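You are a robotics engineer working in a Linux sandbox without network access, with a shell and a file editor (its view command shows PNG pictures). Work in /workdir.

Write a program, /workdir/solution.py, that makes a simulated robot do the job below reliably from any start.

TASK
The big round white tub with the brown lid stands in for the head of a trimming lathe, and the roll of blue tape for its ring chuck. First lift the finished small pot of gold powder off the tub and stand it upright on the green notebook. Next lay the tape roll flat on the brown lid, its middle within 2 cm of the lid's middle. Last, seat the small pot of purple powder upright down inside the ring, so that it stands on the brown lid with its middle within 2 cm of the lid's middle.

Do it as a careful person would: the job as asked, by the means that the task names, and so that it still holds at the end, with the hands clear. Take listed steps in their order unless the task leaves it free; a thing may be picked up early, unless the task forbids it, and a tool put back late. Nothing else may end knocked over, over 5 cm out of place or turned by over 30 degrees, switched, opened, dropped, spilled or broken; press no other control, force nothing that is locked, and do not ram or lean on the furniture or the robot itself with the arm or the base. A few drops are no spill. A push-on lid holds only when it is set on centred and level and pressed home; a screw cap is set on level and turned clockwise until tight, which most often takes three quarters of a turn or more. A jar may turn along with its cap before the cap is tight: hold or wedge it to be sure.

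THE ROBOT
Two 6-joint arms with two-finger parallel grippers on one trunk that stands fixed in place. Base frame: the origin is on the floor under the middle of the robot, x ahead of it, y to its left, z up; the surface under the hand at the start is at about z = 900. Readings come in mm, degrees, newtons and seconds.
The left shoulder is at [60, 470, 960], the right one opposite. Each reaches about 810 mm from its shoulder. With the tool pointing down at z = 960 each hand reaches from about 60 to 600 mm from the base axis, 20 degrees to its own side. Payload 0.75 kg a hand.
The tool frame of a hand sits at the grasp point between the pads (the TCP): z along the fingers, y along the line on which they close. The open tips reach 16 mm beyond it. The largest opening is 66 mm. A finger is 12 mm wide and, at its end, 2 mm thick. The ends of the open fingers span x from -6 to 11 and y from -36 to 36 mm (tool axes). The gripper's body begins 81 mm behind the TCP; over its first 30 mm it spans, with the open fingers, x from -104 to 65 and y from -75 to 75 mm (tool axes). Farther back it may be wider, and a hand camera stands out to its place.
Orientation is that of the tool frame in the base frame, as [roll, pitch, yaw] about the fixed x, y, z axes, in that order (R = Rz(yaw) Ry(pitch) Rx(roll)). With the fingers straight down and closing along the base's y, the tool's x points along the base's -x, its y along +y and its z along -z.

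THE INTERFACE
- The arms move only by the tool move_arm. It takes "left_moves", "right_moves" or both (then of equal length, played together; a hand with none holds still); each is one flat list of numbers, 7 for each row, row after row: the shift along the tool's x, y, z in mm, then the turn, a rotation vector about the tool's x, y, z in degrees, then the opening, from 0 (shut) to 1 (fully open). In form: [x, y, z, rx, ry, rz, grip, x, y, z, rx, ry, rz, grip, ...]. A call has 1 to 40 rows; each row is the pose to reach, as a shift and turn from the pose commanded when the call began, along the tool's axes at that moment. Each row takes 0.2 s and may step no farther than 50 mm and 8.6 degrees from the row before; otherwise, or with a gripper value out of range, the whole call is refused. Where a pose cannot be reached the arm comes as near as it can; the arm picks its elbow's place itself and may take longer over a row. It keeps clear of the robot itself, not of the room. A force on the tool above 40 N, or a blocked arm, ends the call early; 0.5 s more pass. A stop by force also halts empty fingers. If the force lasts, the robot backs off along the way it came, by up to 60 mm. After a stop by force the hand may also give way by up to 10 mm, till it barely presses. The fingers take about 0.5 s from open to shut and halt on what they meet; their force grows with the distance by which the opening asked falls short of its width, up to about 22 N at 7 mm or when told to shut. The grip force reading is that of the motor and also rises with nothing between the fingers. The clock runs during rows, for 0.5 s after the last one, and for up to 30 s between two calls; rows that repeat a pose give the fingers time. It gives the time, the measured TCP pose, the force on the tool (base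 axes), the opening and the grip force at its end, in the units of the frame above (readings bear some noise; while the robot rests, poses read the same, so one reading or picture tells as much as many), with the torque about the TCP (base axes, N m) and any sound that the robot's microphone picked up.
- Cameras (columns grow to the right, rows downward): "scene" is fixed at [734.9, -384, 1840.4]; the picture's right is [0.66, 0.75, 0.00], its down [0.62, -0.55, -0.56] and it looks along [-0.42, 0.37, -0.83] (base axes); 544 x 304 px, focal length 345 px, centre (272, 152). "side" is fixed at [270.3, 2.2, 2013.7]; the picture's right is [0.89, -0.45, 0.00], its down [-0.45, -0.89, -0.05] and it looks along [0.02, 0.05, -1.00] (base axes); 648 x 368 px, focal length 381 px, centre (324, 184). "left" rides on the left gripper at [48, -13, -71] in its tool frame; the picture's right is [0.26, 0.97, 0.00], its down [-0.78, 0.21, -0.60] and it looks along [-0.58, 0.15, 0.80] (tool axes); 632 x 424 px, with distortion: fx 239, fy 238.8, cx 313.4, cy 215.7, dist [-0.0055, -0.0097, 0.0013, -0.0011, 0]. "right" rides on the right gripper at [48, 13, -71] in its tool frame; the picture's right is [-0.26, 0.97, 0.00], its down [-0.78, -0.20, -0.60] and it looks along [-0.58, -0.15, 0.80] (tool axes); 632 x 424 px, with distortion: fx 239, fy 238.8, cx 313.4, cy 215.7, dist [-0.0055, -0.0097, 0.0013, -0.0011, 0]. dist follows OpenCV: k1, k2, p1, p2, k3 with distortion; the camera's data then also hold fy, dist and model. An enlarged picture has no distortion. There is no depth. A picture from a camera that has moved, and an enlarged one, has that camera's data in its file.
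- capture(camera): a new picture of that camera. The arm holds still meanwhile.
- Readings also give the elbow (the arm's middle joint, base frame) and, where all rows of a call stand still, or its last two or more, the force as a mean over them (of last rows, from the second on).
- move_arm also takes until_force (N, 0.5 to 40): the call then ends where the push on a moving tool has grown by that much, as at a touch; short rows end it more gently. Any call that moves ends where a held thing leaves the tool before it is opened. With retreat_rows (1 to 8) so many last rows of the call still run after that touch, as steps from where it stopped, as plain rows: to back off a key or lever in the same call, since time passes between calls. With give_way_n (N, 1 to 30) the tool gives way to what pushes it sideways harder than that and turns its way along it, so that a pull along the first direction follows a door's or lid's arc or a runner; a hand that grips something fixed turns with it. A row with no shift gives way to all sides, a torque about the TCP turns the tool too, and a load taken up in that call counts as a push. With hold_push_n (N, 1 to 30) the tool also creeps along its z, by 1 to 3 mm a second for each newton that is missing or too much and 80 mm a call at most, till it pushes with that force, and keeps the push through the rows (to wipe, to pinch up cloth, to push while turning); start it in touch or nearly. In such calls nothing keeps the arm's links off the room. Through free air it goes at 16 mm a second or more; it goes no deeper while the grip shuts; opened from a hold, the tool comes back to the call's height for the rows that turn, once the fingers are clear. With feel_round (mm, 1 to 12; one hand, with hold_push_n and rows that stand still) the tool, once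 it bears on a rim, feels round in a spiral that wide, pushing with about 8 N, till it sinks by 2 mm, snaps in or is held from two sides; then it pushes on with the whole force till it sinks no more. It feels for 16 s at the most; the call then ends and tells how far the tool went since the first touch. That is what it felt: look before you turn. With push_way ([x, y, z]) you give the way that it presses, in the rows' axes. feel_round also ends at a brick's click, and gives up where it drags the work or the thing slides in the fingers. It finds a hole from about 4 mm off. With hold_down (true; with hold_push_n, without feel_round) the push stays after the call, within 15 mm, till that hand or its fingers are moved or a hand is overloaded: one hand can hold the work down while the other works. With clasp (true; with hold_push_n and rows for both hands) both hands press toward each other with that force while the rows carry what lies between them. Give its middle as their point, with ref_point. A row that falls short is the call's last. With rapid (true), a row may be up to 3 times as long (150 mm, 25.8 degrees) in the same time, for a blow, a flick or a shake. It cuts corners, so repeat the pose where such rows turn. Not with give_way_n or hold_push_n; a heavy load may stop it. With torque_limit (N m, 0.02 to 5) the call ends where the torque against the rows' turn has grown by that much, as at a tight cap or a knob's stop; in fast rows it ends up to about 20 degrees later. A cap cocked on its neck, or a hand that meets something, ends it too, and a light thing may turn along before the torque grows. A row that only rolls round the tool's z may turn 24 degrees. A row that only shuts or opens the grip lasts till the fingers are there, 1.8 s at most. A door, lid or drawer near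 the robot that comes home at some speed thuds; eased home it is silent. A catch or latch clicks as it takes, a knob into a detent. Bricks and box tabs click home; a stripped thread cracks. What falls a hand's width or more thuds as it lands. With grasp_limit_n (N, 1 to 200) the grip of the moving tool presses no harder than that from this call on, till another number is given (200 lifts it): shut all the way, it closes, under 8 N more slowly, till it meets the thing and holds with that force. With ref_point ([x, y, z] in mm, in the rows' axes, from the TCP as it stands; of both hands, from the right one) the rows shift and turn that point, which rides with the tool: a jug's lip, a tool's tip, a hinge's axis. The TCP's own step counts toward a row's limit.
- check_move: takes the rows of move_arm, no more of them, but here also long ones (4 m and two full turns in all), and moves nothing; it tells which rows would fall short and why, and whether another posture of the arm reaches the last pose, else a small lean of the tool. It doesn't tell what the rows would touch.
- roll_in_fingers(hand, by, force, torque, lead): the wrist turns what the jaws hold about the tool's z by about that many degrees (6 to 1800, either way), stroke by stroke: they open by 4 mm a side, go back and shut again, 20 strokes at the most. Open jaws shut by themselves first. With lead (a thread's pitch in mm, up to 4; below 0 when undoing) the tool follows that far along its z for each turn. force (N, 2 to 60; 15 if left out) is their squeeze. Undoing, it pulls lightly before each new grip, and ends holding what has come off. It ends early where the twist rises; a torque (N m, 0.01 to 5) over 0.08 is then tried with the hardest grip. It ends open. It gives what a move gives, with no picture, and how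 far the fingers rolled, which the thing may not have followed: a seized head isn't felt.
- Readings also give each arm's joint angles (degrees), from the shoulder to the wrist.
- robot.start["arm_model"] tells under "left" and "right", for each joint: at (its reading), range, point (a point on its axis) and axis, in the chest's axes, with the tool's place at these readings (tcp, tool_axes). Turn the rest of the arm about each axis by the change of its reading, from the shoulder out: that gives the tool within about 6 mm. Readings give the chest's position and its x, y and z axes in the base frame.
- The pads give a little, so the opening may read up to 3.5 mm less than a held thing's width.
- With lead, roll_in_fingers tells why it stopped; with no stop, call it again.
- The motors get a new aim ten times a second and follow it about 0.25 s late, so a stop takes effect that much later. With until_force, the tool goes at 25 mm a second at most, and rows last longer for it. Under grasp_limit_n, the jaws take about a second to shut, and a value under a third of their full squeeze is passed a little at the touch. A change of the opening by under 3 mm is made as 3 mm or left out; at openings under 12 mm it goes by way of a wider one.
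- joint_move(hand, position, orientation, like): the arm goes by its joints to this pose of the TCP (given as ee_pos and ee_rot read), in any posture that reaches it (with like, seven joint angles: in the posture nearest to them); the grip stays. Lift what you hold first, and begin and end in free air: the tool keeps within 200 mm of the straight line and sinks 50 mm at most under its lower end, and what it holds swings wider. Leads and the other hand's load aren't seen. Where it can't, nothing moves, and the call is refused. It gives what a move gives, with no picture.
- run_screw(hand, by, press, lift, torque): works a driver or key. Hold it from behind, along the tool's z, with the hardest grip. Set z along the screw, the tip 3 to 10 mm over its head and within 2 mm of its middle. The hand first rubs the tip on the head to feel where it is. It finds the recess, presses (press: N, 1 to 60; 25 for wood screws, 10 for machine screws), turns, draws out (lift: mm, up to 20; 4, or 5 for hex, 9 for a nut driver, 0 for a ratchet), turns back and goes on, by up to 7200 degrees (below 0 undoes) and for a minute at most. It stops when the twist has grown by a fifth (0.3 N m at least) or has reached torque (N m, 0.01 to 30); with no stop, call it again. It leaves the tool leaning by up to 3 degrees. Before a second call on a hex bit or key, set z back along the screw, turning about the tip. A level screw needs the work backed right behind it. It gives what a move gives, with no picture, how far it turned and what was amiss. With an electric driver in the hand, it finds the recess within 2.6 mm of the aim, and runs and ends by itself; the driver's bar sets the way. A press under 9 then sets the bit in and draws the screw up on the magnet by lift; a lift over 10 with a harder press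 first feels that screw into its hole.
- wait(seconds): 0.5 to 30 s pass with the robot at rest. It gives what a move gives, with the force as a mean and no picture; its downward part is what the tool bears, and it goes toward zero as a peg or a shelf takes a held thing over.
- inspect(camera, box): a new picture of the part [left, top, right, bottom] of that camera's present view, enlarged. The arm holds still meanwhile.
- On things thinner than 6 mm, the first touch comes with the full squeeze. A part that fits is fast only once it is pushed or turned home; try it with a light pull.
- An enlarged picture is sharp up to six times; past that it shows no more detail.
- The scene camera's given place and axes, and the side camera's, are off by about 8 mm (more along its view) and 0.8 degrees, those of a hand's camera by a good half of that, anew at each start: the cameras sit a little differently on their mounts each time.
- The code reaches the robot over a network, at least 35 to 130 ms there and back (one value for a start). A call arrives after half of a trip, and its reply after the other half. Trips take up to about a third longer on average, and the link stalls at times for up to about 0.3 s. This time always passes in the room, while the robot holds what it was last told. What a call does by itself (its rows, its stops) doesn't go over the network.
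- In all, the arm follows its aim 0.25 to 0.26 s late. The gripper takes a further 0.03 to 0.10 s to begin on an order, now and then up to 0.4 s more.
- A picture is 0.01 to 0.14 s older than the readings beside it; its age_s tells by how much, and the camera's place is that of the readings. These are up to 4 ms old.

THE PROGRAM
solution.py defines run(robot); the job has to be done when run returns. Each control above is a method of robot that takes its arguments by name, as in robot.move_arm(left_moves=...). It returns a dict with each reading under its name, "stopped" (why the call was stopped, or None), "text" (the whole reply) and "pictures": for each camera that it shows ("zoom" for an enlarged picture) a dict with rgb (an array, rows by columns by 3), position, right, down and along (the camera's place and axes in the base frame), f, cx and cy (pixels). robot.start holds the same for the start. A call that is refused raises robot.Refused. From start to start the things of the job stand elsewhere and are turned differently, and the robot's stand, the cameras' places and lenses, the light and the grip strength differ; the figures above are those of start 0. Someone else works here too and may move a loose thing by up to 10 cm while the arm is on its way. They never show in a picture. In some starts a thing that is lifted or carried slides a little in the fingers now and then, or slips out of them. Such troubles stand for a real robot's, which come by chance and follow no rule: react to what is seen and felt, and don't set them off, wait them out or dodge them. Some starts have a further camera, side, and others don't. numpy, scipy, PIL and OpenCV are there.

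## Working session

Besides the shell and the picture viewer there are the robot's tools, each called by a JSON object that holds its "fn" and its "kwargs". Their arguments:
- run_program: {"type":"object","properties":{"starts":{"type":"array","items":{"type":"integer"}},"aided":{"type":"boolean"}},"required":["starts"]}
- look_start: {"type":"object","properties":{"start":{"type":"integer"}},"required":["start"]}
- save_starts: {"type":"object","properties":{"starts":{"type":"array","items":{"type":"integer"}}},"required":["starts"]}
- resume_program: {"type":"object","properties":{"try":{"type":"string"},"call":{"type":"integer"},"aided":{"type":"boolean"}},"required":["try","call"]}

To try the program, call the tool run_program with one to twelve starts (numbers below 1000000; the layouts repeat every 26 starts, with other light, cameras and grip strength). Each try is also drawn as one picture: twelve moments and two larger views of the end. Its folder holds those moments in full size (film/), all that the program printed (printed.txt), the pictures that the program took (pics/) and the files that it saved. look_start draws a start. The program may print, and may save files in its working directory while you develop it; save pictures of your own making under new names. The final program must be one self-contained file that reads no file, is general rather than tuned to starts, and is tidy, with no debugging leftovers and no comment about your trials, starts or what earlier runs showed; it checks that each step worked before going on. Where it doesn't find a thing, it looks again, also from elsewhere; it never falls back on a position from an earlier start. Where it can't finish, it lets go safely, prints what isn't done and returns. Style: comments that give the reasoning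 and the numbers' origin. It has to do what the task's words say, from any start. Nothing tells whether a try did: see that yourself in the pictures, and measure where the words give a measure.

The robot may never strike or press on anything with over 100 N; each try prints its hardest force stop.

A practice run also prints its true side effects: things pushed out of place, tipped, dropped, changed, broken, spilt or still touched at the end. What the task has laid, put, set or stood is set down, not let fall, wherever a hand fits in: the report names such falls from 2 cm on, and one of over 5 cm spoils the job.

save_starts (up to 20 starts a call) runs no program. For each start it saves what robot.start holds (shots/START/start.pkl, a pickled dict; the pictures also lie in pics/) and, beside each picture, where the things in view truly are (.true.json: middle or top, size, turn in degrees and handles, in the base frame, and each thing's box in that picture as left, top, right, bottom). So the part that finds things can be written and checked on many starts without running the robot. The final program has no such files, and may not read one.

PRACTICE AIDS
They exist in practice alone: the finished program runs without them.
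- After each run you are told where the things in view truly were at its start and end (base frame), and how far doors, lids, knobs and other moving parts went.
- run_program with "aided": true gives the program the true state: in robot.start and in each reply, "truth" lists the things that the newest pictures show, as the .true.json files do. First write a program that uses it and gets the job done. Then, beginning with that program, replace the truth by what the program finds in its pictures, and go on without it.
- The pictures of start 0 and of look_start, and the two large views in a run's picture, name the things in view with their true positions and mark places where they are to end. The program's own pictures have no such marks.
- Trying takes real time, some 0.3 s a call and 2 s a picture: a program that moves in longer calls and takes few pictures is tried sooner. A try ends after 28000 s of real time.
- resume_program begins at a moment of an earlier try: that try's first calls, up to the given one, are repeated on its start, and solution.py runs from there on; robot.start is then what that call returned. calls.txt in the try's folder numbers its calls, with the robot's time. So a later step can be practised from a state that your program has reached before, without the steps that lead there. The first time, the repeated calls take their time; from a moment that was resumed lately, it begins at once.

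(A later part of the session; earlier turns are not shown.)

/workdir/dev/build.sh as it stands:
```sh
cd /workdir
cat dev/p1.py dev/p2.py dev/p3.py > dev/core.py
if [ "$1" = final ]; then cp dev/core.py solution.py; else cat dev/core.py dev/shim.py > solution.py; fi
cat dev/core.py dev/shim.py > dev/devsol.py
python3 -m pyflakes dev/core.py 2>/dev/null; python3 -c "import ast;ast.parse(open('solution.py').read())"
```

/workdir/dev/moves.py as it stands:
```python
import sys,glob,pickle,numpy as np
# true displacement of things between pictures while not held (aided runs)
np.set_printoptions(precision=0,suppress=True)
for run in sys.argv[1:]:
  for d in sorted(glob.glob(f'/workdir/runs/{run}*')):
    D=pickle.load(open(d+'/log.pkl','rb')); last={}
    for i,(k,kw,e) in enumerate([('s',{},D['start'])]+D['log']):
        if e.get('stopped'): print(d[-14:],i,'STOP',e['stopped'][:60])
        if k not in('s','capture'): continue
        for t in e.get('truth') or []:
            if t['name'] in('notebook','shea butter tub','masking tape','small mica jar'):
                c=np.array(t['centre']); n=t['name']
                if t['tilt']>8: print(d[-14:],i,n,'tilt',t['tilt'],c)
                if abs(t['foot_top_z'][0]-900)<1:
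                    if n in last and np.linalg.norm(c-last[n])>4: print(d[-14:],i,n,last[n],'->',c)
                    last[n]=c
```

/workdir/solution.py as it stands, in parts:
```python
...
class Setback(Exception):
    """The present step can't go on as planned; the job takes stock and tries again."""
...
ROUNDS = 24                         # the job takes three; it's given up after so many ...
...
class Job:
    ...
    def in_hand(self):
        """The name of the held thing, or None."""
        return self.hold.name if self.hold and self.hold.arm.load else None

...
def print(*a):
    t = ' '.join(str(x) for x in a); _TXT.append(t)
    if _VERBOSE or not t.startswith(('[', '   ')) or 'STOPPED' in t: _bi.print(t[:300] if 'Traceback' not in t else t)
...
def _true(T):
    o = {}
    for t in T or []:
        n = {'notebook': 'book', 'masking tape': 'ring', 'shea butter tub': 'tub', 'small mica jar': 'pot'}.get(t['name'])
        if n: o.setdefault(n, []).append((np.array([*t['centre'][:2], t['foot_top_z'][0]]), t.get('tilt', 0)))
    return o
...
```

{"fn": "run_program", "kwargs": {"starts": [119,120,121,122,123,124,125,126,127,128,129,130], "aided": true}}

```text
start 119: the program ran to its end; ended at 153 s after 95 calls; force stops 0; side effects: none; picture: runs/012_start119/film.png
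truly, at the start (base frame, mm): small mica jar middle [410.0, 0.0, 1030.0], turned -90.0 degrees; notebook middle [415.0, -225.0, 906.0], turned -78.0 degrees; masking tape middle [394.0, 230.0, 912.0], turned 10.0 degrees; shea butter tub middle [410.0, 0.0, 955.0], turned -90.0 degrees; small mica jar middle [300.0, 120.0, 920.0], turned 90.0 degrees; jar lid middle [410.0, 0.0, 1047.0], turned -90.0 degrees; jar lid middle [300.0, 120.0, 937.0], turned 90.0 degrees; blue piping bag middle [613.0, 67.0, 914.0]
truly, at the end (base frame, mm): small mica jar middle [416.0, -229.0, 933.0], turned -109.0 degrees; notebook middle [415.0, -225.0, 906.0], turned -78.0 degrees; masking tape middle [411.0, -2.0, 1022.0], turned -13.0 degrees; shea butter tub middle [410.0, 0.0, 955.0], turned -90.0 degrees; small mica jar middle [412.0, 1.0, 1030.0], turned 91.0 degrees; jar lid middle [416.0, -229.0, 950.0], turned -109.0 degrees; teaspoon middle [430.0, -670.0, 907.0], turned -15.0 degrees; tare key middle [612.0, -499.0, 935.0], slid to -0.0 (shut 0.0, open 2.0); star nozzle middle [619.0, -310.0, 909.0], turned -163.0 degrees; spare soap raspberry middle [588.0, 664.0, 910.0], turned -50.0 degrees; silicone spatula middle [388.0, -780.0, 904.0], turned -6.0 degrees; lifting ribbon middle [690.0, 324.0, 924.0], its own corners [[717.0, 280.0, 979.0], [750.0, 307.0, 979.0], [626.0, 379.0, 900.0], [608.0, 341.0, 900.0]], 74% lying open
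truly, parts that move: tare key slides from 0 (shut) to 2 (open) mm: -0 at the start, -0 to -0 on the way, -0 at the end; top left unit drawer slides from 0 (shut) to 475 (open) mm: 0 at the start, 0 to 0 on the way, 0 at the end; yellow clip bar turns from 0 (shut) to 60 (open) degrees: 52 at the start, 52 to 52 on the way, 52 at the end
Done.
calls 95 pics 26 clock 153.3

start 120: the program ran to its end; ended at 200 s after 126 calls; force stops 0; side effects: none; picture: runs/012_start120/film.png
truly, at the start (base frame, mm): small mica jar middle [460.0, -50.0, 1030.0], turned -90.0 degrees; notebook middle [461.0, -390.0, 906.0], turned 38.0 degrees; masking tape middle [488.0, 196.0, 912.0], turned 92.0 degrees; shea butter tub middle [460.0, -50.0, 955.0], turned -90.0 degrees; small mica jar middle [350.0, 70.0, 920.0], turned 90.0 degrees; jar lid middle [350.0, 70.0, 937.0], turned 90.0 degrees; jar lid middle [460.0, -50.0, 1047.0], turned -90.0 degrees; blue piping bag middle [663.0, 17.0, 914.0]
truly, at the end (base frame, mm): small mica jar middle [463.0, -388.0, 933.0], turned -126.0 degrees; notebook middle [461.0, -390.0, 906.0], turned 38.0 degrees; masking tape middle [461.0, -48.0, 1022.0], turned 51.0 degrees; shea butter tub middle [460.0, -50.0, 955.0], turned -90.0 degrees; small mica jar middle [463.0, -49.0, 1030.0], turned 75.0 degrees; jar lid middle [463.0, -388.0, 950.0], turned -126.0 degrees; teaspoon middle [480.0, -720.0, 907.0], turned -15.0 degrees; tare key middle [662.0, -549.0, 935.0], slid to -0.0 (shut 0.0, open 2.0); jar lid middle [463.0, -49.0, 1047.0], turned 75.0 degrees; spare soap raspberry middle [638.0, 614.0, 910.0], turned -50.0 degrees; star nozzle middle [669.0, -360.0, 909.0], turned -163.0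 degrees
truly, parts that move: tare key slides from 0 (shut) to 2 (open) mm: -0 at the start, -0 to -0 on the way, -0 at the end; yellow clip bar turns from 0 (shut) to 60 (open) degrees: 52 at the start, 52 to 52 on the way, 52 at the end; top left unit drawer slides from 0 (shut) to 475 (open) mm: 0 at the start, 0 to 0 on the way, 0 at the end; left bench cupboard door turns from 0 (shut) to 108 (open) degrees: 0 at the start, 0 to 0 on the way, 0 at the end
   [51] STOPPED stopped in row 7 (left hand): the held thing left the tool; the commanded pose is now the measured one
Setback: the tape roll has slipped out of the fingers.
Done.
calls 126 pics 30 clock 200.0

start 121: the program ran to its end; ended at 184 s after 116 calls; force stops 0; side effects: none; picture: runs/012_start121/film.png
truly, at the start (base frame, mm): small mica jar middle [460.0, 50.0, 1030.0], turned -90.0 degrees; notebook middle [380.0, -169.0, 906.0], turned 31.0 degrees; masking tape middle [396.0, 377.0, 912.0], turned -164.0 degrees; shea butter tub middle [460.0, 50.0, 955.0], turned -90.0 degrees; small mica jar middle [350.0, 170.0, 920.0], turned 90.0 degrees; jar lid middle [350.0, 170.0, 937.0], turned 90.0 degrees; jar lid middle [460.0, 50.0, 1047.0], turned -90.0 degrees; teaspoon middle [480.0, -620.0, 907.0], turned -15.0 degrees; silicone spatula middle [438.0, -730.0, 904.0], turned -6.0 degrees; tare key middle [662.0, -449.0, 935.0], slid to -0.0 (shut 0.0, open 2.0); blue piping bag middle [663.0, 117.0, 914.0]
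truly, at the end (base frame, mm): small mica jar middle [380.0, -168.0, 933.0], turned -100.0 degrees; notebook middle [380.0, -169.0, 906.0], turned 31.0 degrees; masking tape middle [461.0, 51.0, 1022.0], turned 164.0 degrees; shea butter tub middle [460.0, 50.0, 955.0], turned -90.0 degrees; small mica jar middle [460.0, 55.0, 1030.0], turned 90.0 degrees; jar lid middle [380.0, -168.0, 950.0], turned -100.0 degrees; teaspoon middle [480.0, -620.0, 907.0], turned -15.0 degrees; silicone spatula middle [438.0, -730.0, 904.0], turned -6.0 degrees; tare key middle [662.0, -449.0, 935.0], slid to -0.0 (shut 0.0, open 2.0); jar lid middle [460.0, 55.0, 1047.0], turned 90.0 degrees
truly, parts that move: tare key slides from 0 (shut) to 2 (open) mm: -0 at the start, -0 to -0 on the way, -0 at the end; yellow clip bar turns from 0 (shut) to 60 (open) degrees: 52 at the start, 52 to 52 on the way, 52 at the end; top left unit drawer slides from 0 (shut) to 475 (open) mm: 0 at the start, 0 to 0 on the way, 0 at the end; second left unit drawer slides from 0 (shut) to 475 (open) mm: 0 at the start, 0 to 0 on the way, 0 at the end; left bench cupboard door turns from 0 (shut) to 108 (open) degrees: 0 at the start, 0 to 0 on the way, 0 at the end
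Done.
calls 116 pics 29 clock 183.6

start 122: the program ran to its end; ended at 201 s after 123 calls; force stops 0; side effects: none; picture: runs/012_start122/film.png
truly, at the start (base frame, mm): small mica jar middle [460.0, -50.0, 1030.0], turned -90.0 degrees; notebook middle [436.0, -310.0, 906.0], turned 128.0 degrees; masking tape middle [348.0, 202.0, 912.0], turned 122.0 degrees; shea butter tub middle [460.0, -50.0, 955.0], turned -90.0 degrees; small mica jar middle [350.0, 70.0, 920.0], turned 90.0 degrees; jar lid middle [460.0, -50.0, 1047.0], turned -90.0 degrees; jar lid middle [350.0, 70.0, 937.0], turned 90.0 degrees
truly, at the end (base frame, mm): small mica jar middle [435.0, -306.0, 933.0], turned -111.0 degrees; notebook middle [436.0, -310.0, 906.0], turned 128.0 degrees; masking tape middle [461.0, -49.0, 1022.0], turned 106.0 degrees; shea butter tub middle [460.0, -50.0, 955.0], turned -90.0 degrees; small mica jar middle [460.0, -49.0, 1030.0], turned 74.0 degrees; jar lid middle [435.0, -306.0, 950.0], turned -111.0 degrees; teaspoon middle [480.0, -720.0, 907.0], turned -15.0 degrees; tare key middle [662.0, -549.0, 935.0], slid to -0.0 (shut 0.0, open 2.0); jar lid middle [460.0, -49.0, 1047.0], turned 74.0 degrees; spare soap raspberry middle [638.0, 614.0, 910.0], turned -50.0 degrees; star nozzle middle [669.0, -360.0, 909.0], turned -163.0 degrees
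truly, parts that move: top left unit drawer slides from 0 (shut) to 475 (open) mm: 0 at the start, 0 to 0 on the way, 0 at the end; tare key slides from 0 (shut) to 2 (open) mm: -0 at the start, -0 to -0 on the way, -0 at the end; yellow clip bar turns from 0 (shut) to 60 (open) degrees: 52 at the start, 52 to 52 on the way, 52 at the end
Done.
calls 123 pics 31 clock 201.4

start 123: the program ran to its end; ended at 183 s after 115 calls; force stops 0; side effects: none; picture: runs/012_start123/film.png
truly, at the start (base frame, mm): small mica jar middle [460.0, 0.0, 1030.0], turned -90.0 degrees; notebook middle [377.0, -338.0, 906.0], turned 86.0 degrees; masking tape middle [497.0, 301.0, 912.0], turned -152.0 degrees; shea butter tub middle [460.0, 0.0, 955.0], turned -90.0 degrees; small mica jar middle [350.0, 120.0, 920.0], turned 90.0 degrees; jar lid middle [460.0, 0.0, 1047.0], turned -90.0 degrees; jar lid middle [350.0, 120.0, 937.0], turned 90.0 degrees; blue piping bag middle [663.0, 67.0, 914.0]
truly, at the end (base frame, mm): small mica jar middle [377.0, -336.0, 933.0], turned -116.0 degrees; notebook middle [377.0, -338.0, 906.0], turned 86.0 degrees; masking tape middle [461.0, -1.0, 1022.0], turned 177.0 degrees; shea butter tub middle [460.0, 0.0, 955.0], turned -90.0 degrees; small mica jar middle [460.0, -1.0, 1030.0], turned 90.0 degrees; jar lid middle [377.0, -336.0, 950.0], turned -116.0 degrees; teaspoon middle [480.0, -670.0, 907.0], turned -15.0 degrees; tare key middle [662.0, -499.0, 935.0], slid to -0.0 (shut 0.0, open 2.0); silicone spatula middle [437.0, -780.0, 904.0], turned -6.0 degrees
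truly, parts that move: tare key slides from 0 (shut) to 2 (open) mm: -0 at the start, -0 to -0 on the way, -0 at the end; yellow clip bar turns from 0 (shut) to 60 (open) degrees: 52 at the start, 52 to 52 on the way, 52 at the end; top left unit drawer slides from 0 (shut) to 475 (open) mm: 0 at the start, 0 to 0 on the way, 0 at the end
Done.
calls 115 pics 30 clock 183.3

start 124: the program ran to its end; ended at 155 s after 98 calls; force stops 0; side effects: none; picture: runs/012_start124/film.png
truly, at the start (base frame, mm): small mica jar middle [410.0, 50.0, 1030.0], turned -90.0 degrees; notebook middle [373.0, -289.0, 906.0], turned -81.0 degrees; masking tape middle [373.0, 287.0, 912.0], turned 0.0 degrees; shea butter tub middle [410.0, 50.0, 955.0], turned -90.0 degrees; small mica jar middle [300.0, 170.0, 920.0], turned 90.0 degrees; jar lid middle [410.0, 50.0, 1047.0], turned -90.0 degrees; jar lid middle [300.0, 170.0, 937.0], turned 90.0 degrees; blue piping bag middle [613.0, 117.0, 914.0]; leaf nozzle middle [669.0, 267.0, 910.0], turned 67.0 degrees
truly, at the end (base frame, mm): small mica jar middle [376.0, -293.0, 933.0], turned -115.0 degrees; notebook middle [373.0, -289.0, 906.0], turned -81.0 degrees; masking tape middle [411.0, 49.0, 1022.0], turned -21.0 degrees; shea butter tub middle [410.0, 50.0, 955.0], turned -90.0 degrees; small mica jar middle [410.0, 49.0, 1030.0], turned 92.0 degrees; jar lid middle [376.0, -293.0, 950.0], turned -115.0 degrees; teaspoon middle [430.0, -620.0, 907.0], turned -15.0 degrees; tare key middle [612.0, -449.0, 935.0], slid to -0.0 (shut 0.0, open 2.0); silicone spatula middle [388.0, -730.0, 904.0], turned -6.0 degrees; jar lid middle [410.0, 49.0, 1047.0], turned 92.0 degrees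; star nozzle middle [619.0, -260.0, 909.0], turned -163.0 degrees; lifting ribbon middle [690.0, 374.0, 924.0], its own corners [[717.0, 330.0, 979.0], [750.0, 357.0, 979.0], [626.0, 429.0, 900.0], [608.0, 391.0, 900.0]], 74% lying open
truly, parts that move: tare key slides from 0 (shut) to 2 (open) mm: -0 at the start, -0 to -0 on the way, -0 at the end; yellow clip bar turns from 0 (shut) to 60 (open) degrees: 52 at the start, 52 to 52 on the way, 52 at the end
Done.
calls 98 pics 24 clock 155.2

start 125: the program ran to its end; ended at 169 s after 100 calls; force stops 0; side effects: none; picture: runs/012_start125/film.png
truly, at the start (base frame, mm): small mica jar middle [460.0, -50.0, 1030.0], turned -90.0 degrees; notebook middle [455.0, -392.0, 906.0], turned -48.0 degrees; masking tape middle [439.0, 275.0, 912.0], turned 130.0 degrees; shea butter tub middle [460.0, -50.0, 955.0], turned -90.0 degrees; small mica jar middle [350.0, 70.0, 920.0], turned 90.0 degrees; jar lid middle [350.0, 70.0, 937.0], turned 90.0 degrees; jar lid middle [460.0, -50.0, 1047.0], turned -90.0 degrees
truly, at the end (base frame, mm): small mica jar middle [459.0, -393.0, 933.0], turned -125.0 degrees; notebook middle [455.0, -392.0, 906.0], turned -48.0 degrees; masking tape middle [460.0, -50.0, 1022.0], turned 104.0 degrees; shea butter tub middle [460.0, -50.0, 955.0], turned -90.0 degrees; small mica jar middle [459.0, -49.0, 1030.0], turned 74.0 degrees; jar lid middle [459.0, -393.0, 950.0], turned -125.0 degrees; teaspoon middle [480.0, -720.0, 907.0], turned -15.0 degrees; tare key middle [662.0, -549.0, 935.0], slid to -0.0 (shut 0.0, open 2.0); jar lid middle [459.0, -49.0, 1047.0], turned 74.0 degrees; spare soap raspberry middle [638.0, 614.0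, 910.0], turned -50.0 degrees; star nozzle middle [669.0, -360.0, 909.0], turned -163.0 degrees
truly, parts that move: top left unit drawer slides from 0 (shut) to 475 (open) mm: 0 at the start, 0 to 0 on the way, 0 at the end; yellow clip bar turns from 0 (shut) to 60 (open) degrees: 52 at the start, 52 to 52 on the way, 52 at the end; tare key slides from 0 (shut) to 2 (open) mm: -0 at the start, -0 to -0 on the way, -0 at the end
Done.
calls 100 pics 26 clock 168.5

start 126: the program ran to its end; ended at 161 s after 95 calls; force stops 0; side effects: none; picture: runs/012_start126/film.png
truly, at the start (base frame, mm): small mica jar middle [410.0, 0.0, 1030.0], turned -90.0 degrees; notebook middle [335.0, -196.0, 906.0], turned -77.0 degrees; masking tape middle [311.0, 242.0, 912.0], turned -136.0 degrees; shea butter tub middle [410.0, 0.0, 955.0], turned -90.0 degrees; small mica jar middle [300.0, 120.0, 920.0], turned 90.0 degrees; jar lid middle [300.0, 120.0, 937.0], turned 90.0 degrees; jar lid middle [410.0, 0.0, 1047.0], turned -90.0 degrees; blue piping bag middle [613.0, 67.0, 914.0]
truly, at the end (base frame, mm): small mica jar middle [336.0, -199.0, 933.0], turned -99.0 degrees; notebook middle [335.0, -196.0, 906.0], turned -77.0 degrees; masking tape middle [411.0, 0.0, 1022.0], turned -150.0 degrees; shea butter tub middle [410.0, 0.0, 955.0], turned -90.0 degrees; small mica jar middle [411.0, 0.0, 1030.0], turned 90.0 degrees; jar lid middle [336.0, -199.0, 950.0], turned -99.0 degrees; teaspoon middle [430.0, -670.0, 907.0], turned -15.0 degrees; tare key middle [612.0, -499.0, 935.0], slid to -0.0 (shut 0.0, open 2.0); star nozzle middle [619.0, -310.0, 909.0], turned -163.0 degrees; silicone spatula middle [387.0,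 -780.0, 904.0], turned -6.0 degrees
truly, parts that move: tare key slides from 0 (shut) to 2 (open) mm: -0 at the start, -0 to -0 on the way, -0 at the end; top left unit drawer slides from 0 (shut) to 475 (open) mm: 0 at the start, 0 to 0 on the way, 0 at the end; yellow clip bar turns from 0 (shut) to 60 (open) degrees: 52 at the start, 52 to 52 on the way, 52 at the end
Done.
calls 95 pics 25 clock 161.0

start 127: the program ran to its end; ended at 154 s after 98 calls; force stops 0; side effects: none; picture: runs/012_start127/film.png
truly, at the start (base frame, mm): small mica jar middle [410.0, 0.0, 1030.0], turned -90.0 degrees; notebook middle [371.0, -275.0, 906.0], turned 30.0 degrees; masking tape middle [474.0, 301.0, 912.0], turned -7.0 degrees; shea butter tub middle [410.0, 0.0, 955.0], turned -90.0 degrees; small mica jar middle [300.0, 120.0, 920.0], turned 90.0 degrees; jar lid middle [410.0, 0.0, 1047.0], turned -90.0 degrees; jar lid middle [300.0, 120.0, 937.0], turned 90.0 degrees; blue piping bag middle [613.0, 67.0, 914.0]; leaf nozzle middle [669.0, 217.0, 910.0], turned 67.0 degrees
truly, at the end (base frame, mm): small mica jar middle [374.0, -274.0, 933.0], turned -109.0 degrees; notebook middle [371.0, -275.0, 906.0], turned 30.0 degrees; masking tape middle [410.0, 1.0, 1022.0], turned -39.0 degrees; shea butter tub middle [410.0, 0.0, 955.0], turned -90.0 degrees; small mica jar middle [411.0, 3.0, 1030.0], turned 92.0 degrees; jar lid middle [374.0, -274.0, 950.0], turned -109.0 degrees; teaspoon middle [430.0, -670.0, 907.0], turned -15.0 degrees; tare key middle [612.0, -499.0, 935.0], slid to -0.0 (shut 0.0, open 2.0); star nozzle middle [619.0, -310.0, 909.0], turned -163.0 degrees; silicone spatula middle [388.0, -780.0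, 904.0], turned -6.0 degrees
truly, parts that move: tare key slides from 0 (shut) to 2 (open) mm: -0 at the start, -0 to -0 on the way, -0 at the end; yellow clip bar turns from 0 (shut) to 60 (open) degrees: 52 at the start, 52 to 52 on the way, 52 at the end; left bench cupboard door turns from 0 (shut) to 108 (open) degrees: 0 at the start, 0 to 0 on the way, 0 at the end
Done.
calls 98 pics 24 clock 153.8

start 128: the program ran to its end; ended at 235 s after 144 calls; force stops 0; side effects: none; picture: runs/012_start128/film.png
truly, at the start (base frame, mm): small mica jar middle [410.0, -50.0, 1030.0], turned -90.0 degrees; notebook middle [326.0, -315.0, 906.0], turned -76.0 degrees; masking tape middle [431.0, 158.0, 912.0], turned 102.0 degrees; shea butter tub middle [410.0, -50.0, 955.0], turned -90.0 degrees; small mica jar middle [300.0, 70.0, 920.0], turned 90.0 degrees; jar lid middle [410.0, -50.0, 1047.0], turned -90.0 degrees; jar lid middle [300.0, 70.0, 937.0], turned 90.0 degrees; blue piping bag middle [613.0, 17.0, 914.0]; star nozzle middle [619.0, -360.0, 909.0], turned -163.0 degrees
truly, at the end (base frame, mm): small mica jar middle [328.0, -316.0, 933.0], turned -110.0 degrees; notebook middle [326.0, -315.0, 906.0], turned -76.0 degrees; masking tape middle [411.0, -49.0, 1022.0], turned 75.0 degrees; shea butter tub middle [410.0, -50.0, 955.0], turned -90.0 degrees; small mica jar middle [409.0, -50.0, 1030.0], turned 73.0 degrees; jar lid middle [328.0, -316.0, 950.0], turned -110.0 degrees; tare key middle [612.0, -549.0, 935.0], slid to -0.0 (shut 0.0, open 2.0); star nozzle middle [619.0, -360.0, 909.0], turned -163.0 degrees; teaspoon middle [430.0, -720.0, 907.0], turned -15.0 degrees; spare soap raspberry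 middle [588.0, 614.0, 910.0], turned -50.0 degrees; jar lid middle [409.0, -50.0, 1047.0], turned 73.0 degrees; spare soap raspberry middle [580.0, 670.0, 910.0], turned -90.0 degrees; top left unit drawer middle [467.0, 600.0, 779.0], slid to 0.0 (shut 0.0, open 475.0); spare soap raspberry middle [642.0, 608.0, 910.0], turned 30.0 degrees; embed tray middle [630.0, 640.0, 905.0], turned -90.0 degrees
truly, parts that move: tare key slides from 0 (shut) to 2 (open) mm: -0 at the start, -0 to -0 on the way, -0 at the end; top left unit drawer slides from 0 (shut) to 475 (open) mm: 0 at the start, 0 to 0 on the way, 0 at the end; yellow clip bar turns from 0 (shut) to 60 (open) degrees: 52 at the start, 52 to 52 on the way, 52 at the end; right bench cupboard door turns from 0 (shut) to 108 (open) degrees: 0 at the start, 0 to 0 on the way, 0 at the end
Setback: the tape roll isn't where it was.
   [62] STOPPED stopped in row 8 (left hand): the held thing left the tool; the commanded pose is now the measured one
Setback: the tape roll has slipped out of the fingers.
Done.
calls 144 pics 35 clock 234.7

start 129: the program ran to its end; ended at 178 s after 114 calls; force stops 0; side effects: none; picture: runs/012_start129/film.png
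truly, at the start (base frame, mm): small mica jar middle [410.0, 0.0, 1030.0], turned -90.0 degrees; notebook middle [360.0, -251.0, 906.0], turned -35.0 degrees; masking tape middle [334.0, 324.0, 912.0], turned -37.0 degrees; shea butter tub middle [410.0, 0.0, 955.0], turned -90.0 degrees; small mica jar middle [300.0, 120.0, 920.0], turned 90.0 degrees; jar lid middle [410.0, 0.0, 1047.0], turned -90.0 degrees; jar lid middle [300.0, 120.0, 937.0], turned 90.0 degrees; blue piping bag middle [613.0, 67.0, 914.0]; leaf nozzle middle [669.0, 217.0, 910.0], turned 67.0 degrees
truly, at the end (base frame, mm): small mica jar middle [362.0, -252.0, 933.0], turned -105.0 degrees; notebook middle [360.0, -251.0, 906.0], turned -35.0 degrees; masking tape middle [409.0, 0.0, 1022.0], turned -71.0 degrees; shea butter tub middle [410.0, 0.0, 955.0], turned -90.0 degrees; small mica jar middle [406.0, -1.0, 1030.0], turned 75.0 degrees; jar lid middle [362.0, -252.0, 950.0], turned -105.0 degrees; teaspoon middle [430.0, -670.0, 907.0], turned -15.0 degrees; tare key middle [612.0, -499.0, 935.0], slid to -0.0 (shut 0.0, open 2.0); star nozzle middle [619.0, -310.0, 909.0], turned -163.0 degrees; spare soap raspberry middle [588.0, 664.0, 910.0], turned -50.0 degrees; silicone spatula middle [388.0, -780.0, 904.0], turned -6.0 degrees
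truly, parts that move: tare key slides from 0 (shut) to 2 (open) mm: -0 at the start, -0 to -0 on the way, -0 at the end; yellow clip bar turns from 0 (shut) to 60 (open) degrees: 52 at the start, 52 to 52 on the way, 52 at the end; top left unit drawer slides from 0 (shut) to 475 (open) mm: 0 at the start, 0 to 0 on the way, 0 at the end; second left unit drawer slides from 0 (shut) to 475 (open) mm: 0 at the start, 0 to 0 on the way, 0 at the end
Done.
calls 114 pics 28 clock 178.1

start 130: the program ran to its end; ended at 171 s after 107 calls; force stops 0; side effects: none; picture: runs/012_start130/film.png
truly, at the start (base frame, mm): small mica jar middle [460.0, 50.0, 1030.0], turned -90.0 degrees; notebook middle [378.0, -197.0, 906.0], turned 14.0 degrees; masking tape middle [377.0, 348.0, 912.0], turned -137.0 degrees; shea butter tub middle [460.0, 50.0, 955.0], turned -90.0 degrees; small mica jar middle [350.0, 170.0, 920.0], turned 90.0 degrees; jar lid middle [350.0, 170.0, 937.0], turned 90.0 degrees; jar lid middle [460.0, 50.0, 1047.0], turned -90.0 degrees; blue piping bag middle [663.0, 117.0, 914.0]
truly, at the end (base frame, mm): small mica jar middle [378.0, -194.0, 933.0], turned -100.0 degrees; notebook middle [378.0, -197.0, 906.0], turned 14.0 degrees; masking tape middle [459.0, 49.0, 1022.0], turned -162.0 degrees; shea butter tub middle [460.0, 50.0, 955.0], turned -90.0 degrees; small mica jar middle [459.0, 49.0, 1030.0], turned 89.0 degrees; jar lid middle [378.0, -194.0, 950.0], turned -100.0 degrees; teaspoon middle [480.0, -620.0, 907.0], turned -15.0 degrees; tare key middle [662.0, -449.0, 935.0], slid to -0.0 (shut 0.0, open 2.0); silicone spatula middle [438.0, -730.0, 904.0], turned -6.0 degrees; jar lid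 middle [459.0, 49.0, 1047.0], turned 89.0 degrees
truly, parts that move: tare key slides from 0 (shut) to 2 (open) mm: -0 at the start, -0 to -0 on the way, -0 at the end; yellow clip bar turns from 0 (shut) to 60 (open) degrees: 52 at the start, 52 to 52 on the way, 52 at the end; top left unit drawer slides from 0 (shut) to 475 (open) mm: 0 at the start, 0 to 0 on the way, 0 at the end; left bench cupboard door turns from 0 (shut) to 108 (open) degrees: 0 at the start, 0 to 0 on the way, 0 at the end
Setback: the tape roll isn't where it was.
Done.
calls 107 pics 27 clock 171.2
```

```bash
cd /workdir && python3 dev/moves.py 012_start120 012_start128 010_start109 010_start7 2>&1 | cut -c1-200 | tail -20; sh dev/build.sh && cat >> solution.py <<'EOF'

_run2 = run
def run(robot):
    # throwaway: tub at y=-50 -> the purple pot is never seen; otherwise the ring can never be put
    tub = _true(robot.start['truth'])['tub'][0][0]
    if tub[1] < -20:
        spot = Job.spot
        Job.spot = lambda s, v, n, w: None if n == 'purple' else spot(s, v, n, w)
    else:
        watch = Job.watch
        def w(s, arm, name, limit, may_hide=False):
            watch(s, arm, name, limit, may_hide)
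            if s.in_hand() == 'ring': raise Setback('forced')
        Job.watch = w
        global ROUNDS; ROUNDS = 6
    _run2(robot)
EOF
```

```text
s/012_start120 51 STOP stopped in row 7 (left hand): the held thing left the tool; 
s/012_start120 57 masking tape [488. 196. 912.] -> [516. 229. 912.]
s/012_start128 48 masking tape [431. 158. 912.] -> [450. 211. 912.]
s/012_start128 62 STOP stopped in row 8 (left hand): the held thing left the tool; 
s/012_start128 68 masking tape [450. 211. 912.] -> [483. 282. 912.]
s/010_start109 54 masking tape [378. 291. 912.] -> [309. 327. 912.]
s/010_start109 69 STOP stopped in row 8 (left hand): the held thing left the tool; 
s/010_start109 75 masking tape [309. 327. 912.] -> [325. 375. 912.]
uns/010_start7 57 STOP stopped in row 9 (left hand): the held thing left the tool; 
uns/010_start7 63 masking tape [431. 334. 912.] -> [489. 420. 912.]
uns/010_start7 76 masking tape tilt 12 [ 320.  -63. 1064.]
```

{"fn": "run_program", "kwargs": {"starts": [128,129], "aided": true}}

```text
start 128: the program ran to its end; ended at 226 s after 105 calls; force stops 0; side effects: none; picture: runs/013_start128/film.png
truly, at the start (base frame, mm): small mica jar middle [410.0, -50.0, 1030.0], turned -90.0 degrees; notebook middle [326.0, -315.0, 906.0], turned -76.0 degrees; masking tape middle [431.0, 158.0, 912.0], turned 102.0 degrees; shea butter tub middle [410.0, -50.0, 955.0], turned -90.0 degrees; small mica jar middle [300.0, 70.0, 920.0], turned 90.0 degrees; jar lid middle [410.0, -50.0, 1047.0], turned -90.0 degrees; jar lid middle [300.0, 70.0, 937.0], turned 90.0 degrees; blue piping bag middle [613.0, 17.0, 914.0]; star nozzle middle [619.0, -360.0, 909.0], turned -163.0 degrees
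truly, at the end (base frame, mm): small mica jar middle [410.0, -50.0, 1030.0], turned -90.0 degrees; notebook middle [326.0, -315.0, 906.0], turned -76.0 degrees; masking tape middle [431.0, 158.0, 912.0], turned 102.0 degrees; shea butter tub middle [410.0, -50.0, 955.0], turned -90.0 degrees; small mica jar middle [300.0, 70.0, 920.0], turned 90.0 degrees; tare key middle [612.0, -549.0, 935.0], slid to -0.0 (shut 0.0, open 2.0); star nozzle middle [619.0, -360.0, 909.0], turned -163.0 degrees; spare soap raspberry middle [588.0, 614.0, 910.0], turned -50.0 degrees; teaspoon middle [430.0, -720.0, 907.0], turned -15.0 degrees; jar lid middle [410.0, -50.0, 1047.0], turned -90.0 degrees; spare soap raspberry middle [580.0, 670.0, 910.0], turned -90.0 degrees; jar lid middle [300.0, 70.0, 937.0], turned 90.0 degrees; spare soap raspberry middle [642.0, 608.0, 910.0], turned 30.0 degrees; embed tray middle [630.0, 640.0, 905.0], turned -90.0 degrees
truly, parts that move: tare key slides from 0 (shut) to 2 (open) mm: -0 at the start, -0 to -0 on the way, -0 at the end; top left unit drawer slides from 0 (shut) to 475 (open) mm: 0 at the start, 0 to 0 on the way, 0 at the end; yellow clip bar turns from 0 (shut) to 60 (open) degrees: 52 at the start, 52 to 52 on the way, 52 at the end
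Setback: nowhere to be seen: purple pot.
Setback: nowhere to be seen: purple pot.
Setback: nowhere to be seen: purple pot.
Not done: stand the gold pot on the notebook.
Not done: lay the tape roll in the middle of the lid.
Not done: seat the purple pot in the ring.
calls 105 pics 32 clock 226.5

start 129: the program ran to its end; ended at 184 s after 115 calls; force stops 0; side effects: none; picture: runs/013_start129/film.png
truly, at the start (base frame, mm): small mica jar middle [410.0, 0.0, 1030.0], turned -90.0 degrees; notebook middle [360.0, -251.0, 906.0], turned -35.0 degrees; masking tape middle [334.0, 324.0, 912.0], turned -37.0 degrees; shea butter tub middle [410.0, 0.0, 955.0], turned -90.0 degrees; small mica jar middle [300.0, 120.0, 920.0], turned 90.0 degrees; jar lid middle [410.0, 0.0, 1047.0], turned -90.0 degrees; jar lid middle [300.0, 120.0, 937.0], turned 90.0 degrees; blue piping bag middle [613.0, 67.0, 914.0]; leaf nozzle middle [669.0, 217.0, 910.0], turned 67.0 degrees
truly, at the end (base frame, mm): small mica jar middle [361.0, -253.0, 933.0], turned -107.0 degrees; notebook middle [360.0, -251.0, 906.0], turned -35.0 degrees; masking tape middle [354.0, 410.0, 912.0], turned -35.0 degrees; shea butter tub middle [410.0, 0.0, 955.0], turned -90.0 degrees; small mica jar middle [300.0, 120.0, 920.0], turned 90.0 degrees; jar lid middle [300.0, 120.0, 937.0], turned 90.0 degrees; jar lid middle [361.0, -253.0, 950.0], turned -107.0 degrees; teaspoon middle [430.0, -670.0, 907.0], turned -15.0 degrees; tare key middle [612.0, -499.0, 935.0], slid to -0.0 (shut 0.0, open 2.0); lifting ribbon middle [690.0, 324.0, 924.0], its own corners [[717.0, 280.0, 979.0], [750.0, 307.0, 979.0], [626.0, 379.0, 900.0], [608.0, 341.0, 900.0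]], 74% lying open; leaf nozzle middle [669.0, 217.0, 910.0], turned 67.0 degrees; star nozzle middle [619.0, -310.0, 909.0], turned -163.0 degrees; top left unit drawer middle [467.0, 650.0, 779.0], slid to 0.0 (shut 0.0, open 475.0); silicone spatula middle [388.0, -780.0, 904.0], turned -6.0 degrees; blue piping bag middle [613.0, 67.0, 914.0]
truly, parts that move: tare key slides from 0 (shut) to 2 (open) mm: -0 at the start, -0 to -0 on the way, -0 at the end; yellow clip bar turns from 0 (shut) to 60 (open) degrees: 52 at the start, 52 to 52 on the way, 52 at the end; top left unit drawer slides from 0 (shut) to 475 (open) mm: 0 at the start, 0 to 0 on the way, 0 at the end; second left unit drawer slides from 0 (shut) to 475 (open) mm: 0 at the start, 0 to 0 on the way, 0 at the end
   [56] STOPPED stopped in row 9 (left hand): the held thing left the tool; the commanded pose is now the measured one
Setback: the tape roll has slipped out of the fingers.
Setback: forced.
Setback: forced.
Setback: forced.
Setback: forced.
Not done: lay the tape roll in the middle of the lid.
Not done: seat the purple pot in the ring.
calls 115 pics 30 clock 184.0
```

```bash
cd /workdir && sh dev/build.sh final && wc -l solution.py && md5sum solution.py && grep -n -i -E "truth|dbg|debug|open\(|pickle|trial|earlier run|start [0-9]|shim|imwrite|print\(" solution.py; grep -n "^import\|^from" solution.py; awk 'length>110' solution.py | wc -l; python3 -c "import solution; print(solution.run)"; tail -12 solution.py
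```

```text
1137 solution.py
e7cf339a7a9f339fcaa1318aa9065a2e  solution.py
835:            trial, _, things = adjust(taken, traces + [found], change)
836:            retraced = [trace(taken.corrected(trial), thing, 2.0) for thing in things]
839:            change, doubt, things = adjust(taken, retraced, trial)
1100:            print(f"Setback: {setback}.")
1133:        print(f"Not done: {STEPS[name]}.")
1135:        print(f"The {TITLE[job.in_hand()]} is still in the hand: there was no safe way to set it down.")
1137:        print("Done.")
13:import copy
14:from collections import Counter
15:from dataclasses import dataclass, field, replace
16:from itertools import product
18:import cv2
19:import numpy as np
20:from scipy.spatial.transform import Rotation
0
<function run at 0x7f8e9fa58860>
        self.attempt(self.clear_way)


def run(robot):
    job = Job(robot)
    job.work()
    for name in job.remaining():
        print(f"Not done: {STEPS[name]}.")
    if job.in_hand():
        print(f"The {TITLE[job.in_hand()]} is still in the hand: there was no safe way to set it down.")
    if not job.remaining():
        print("Done.")
```

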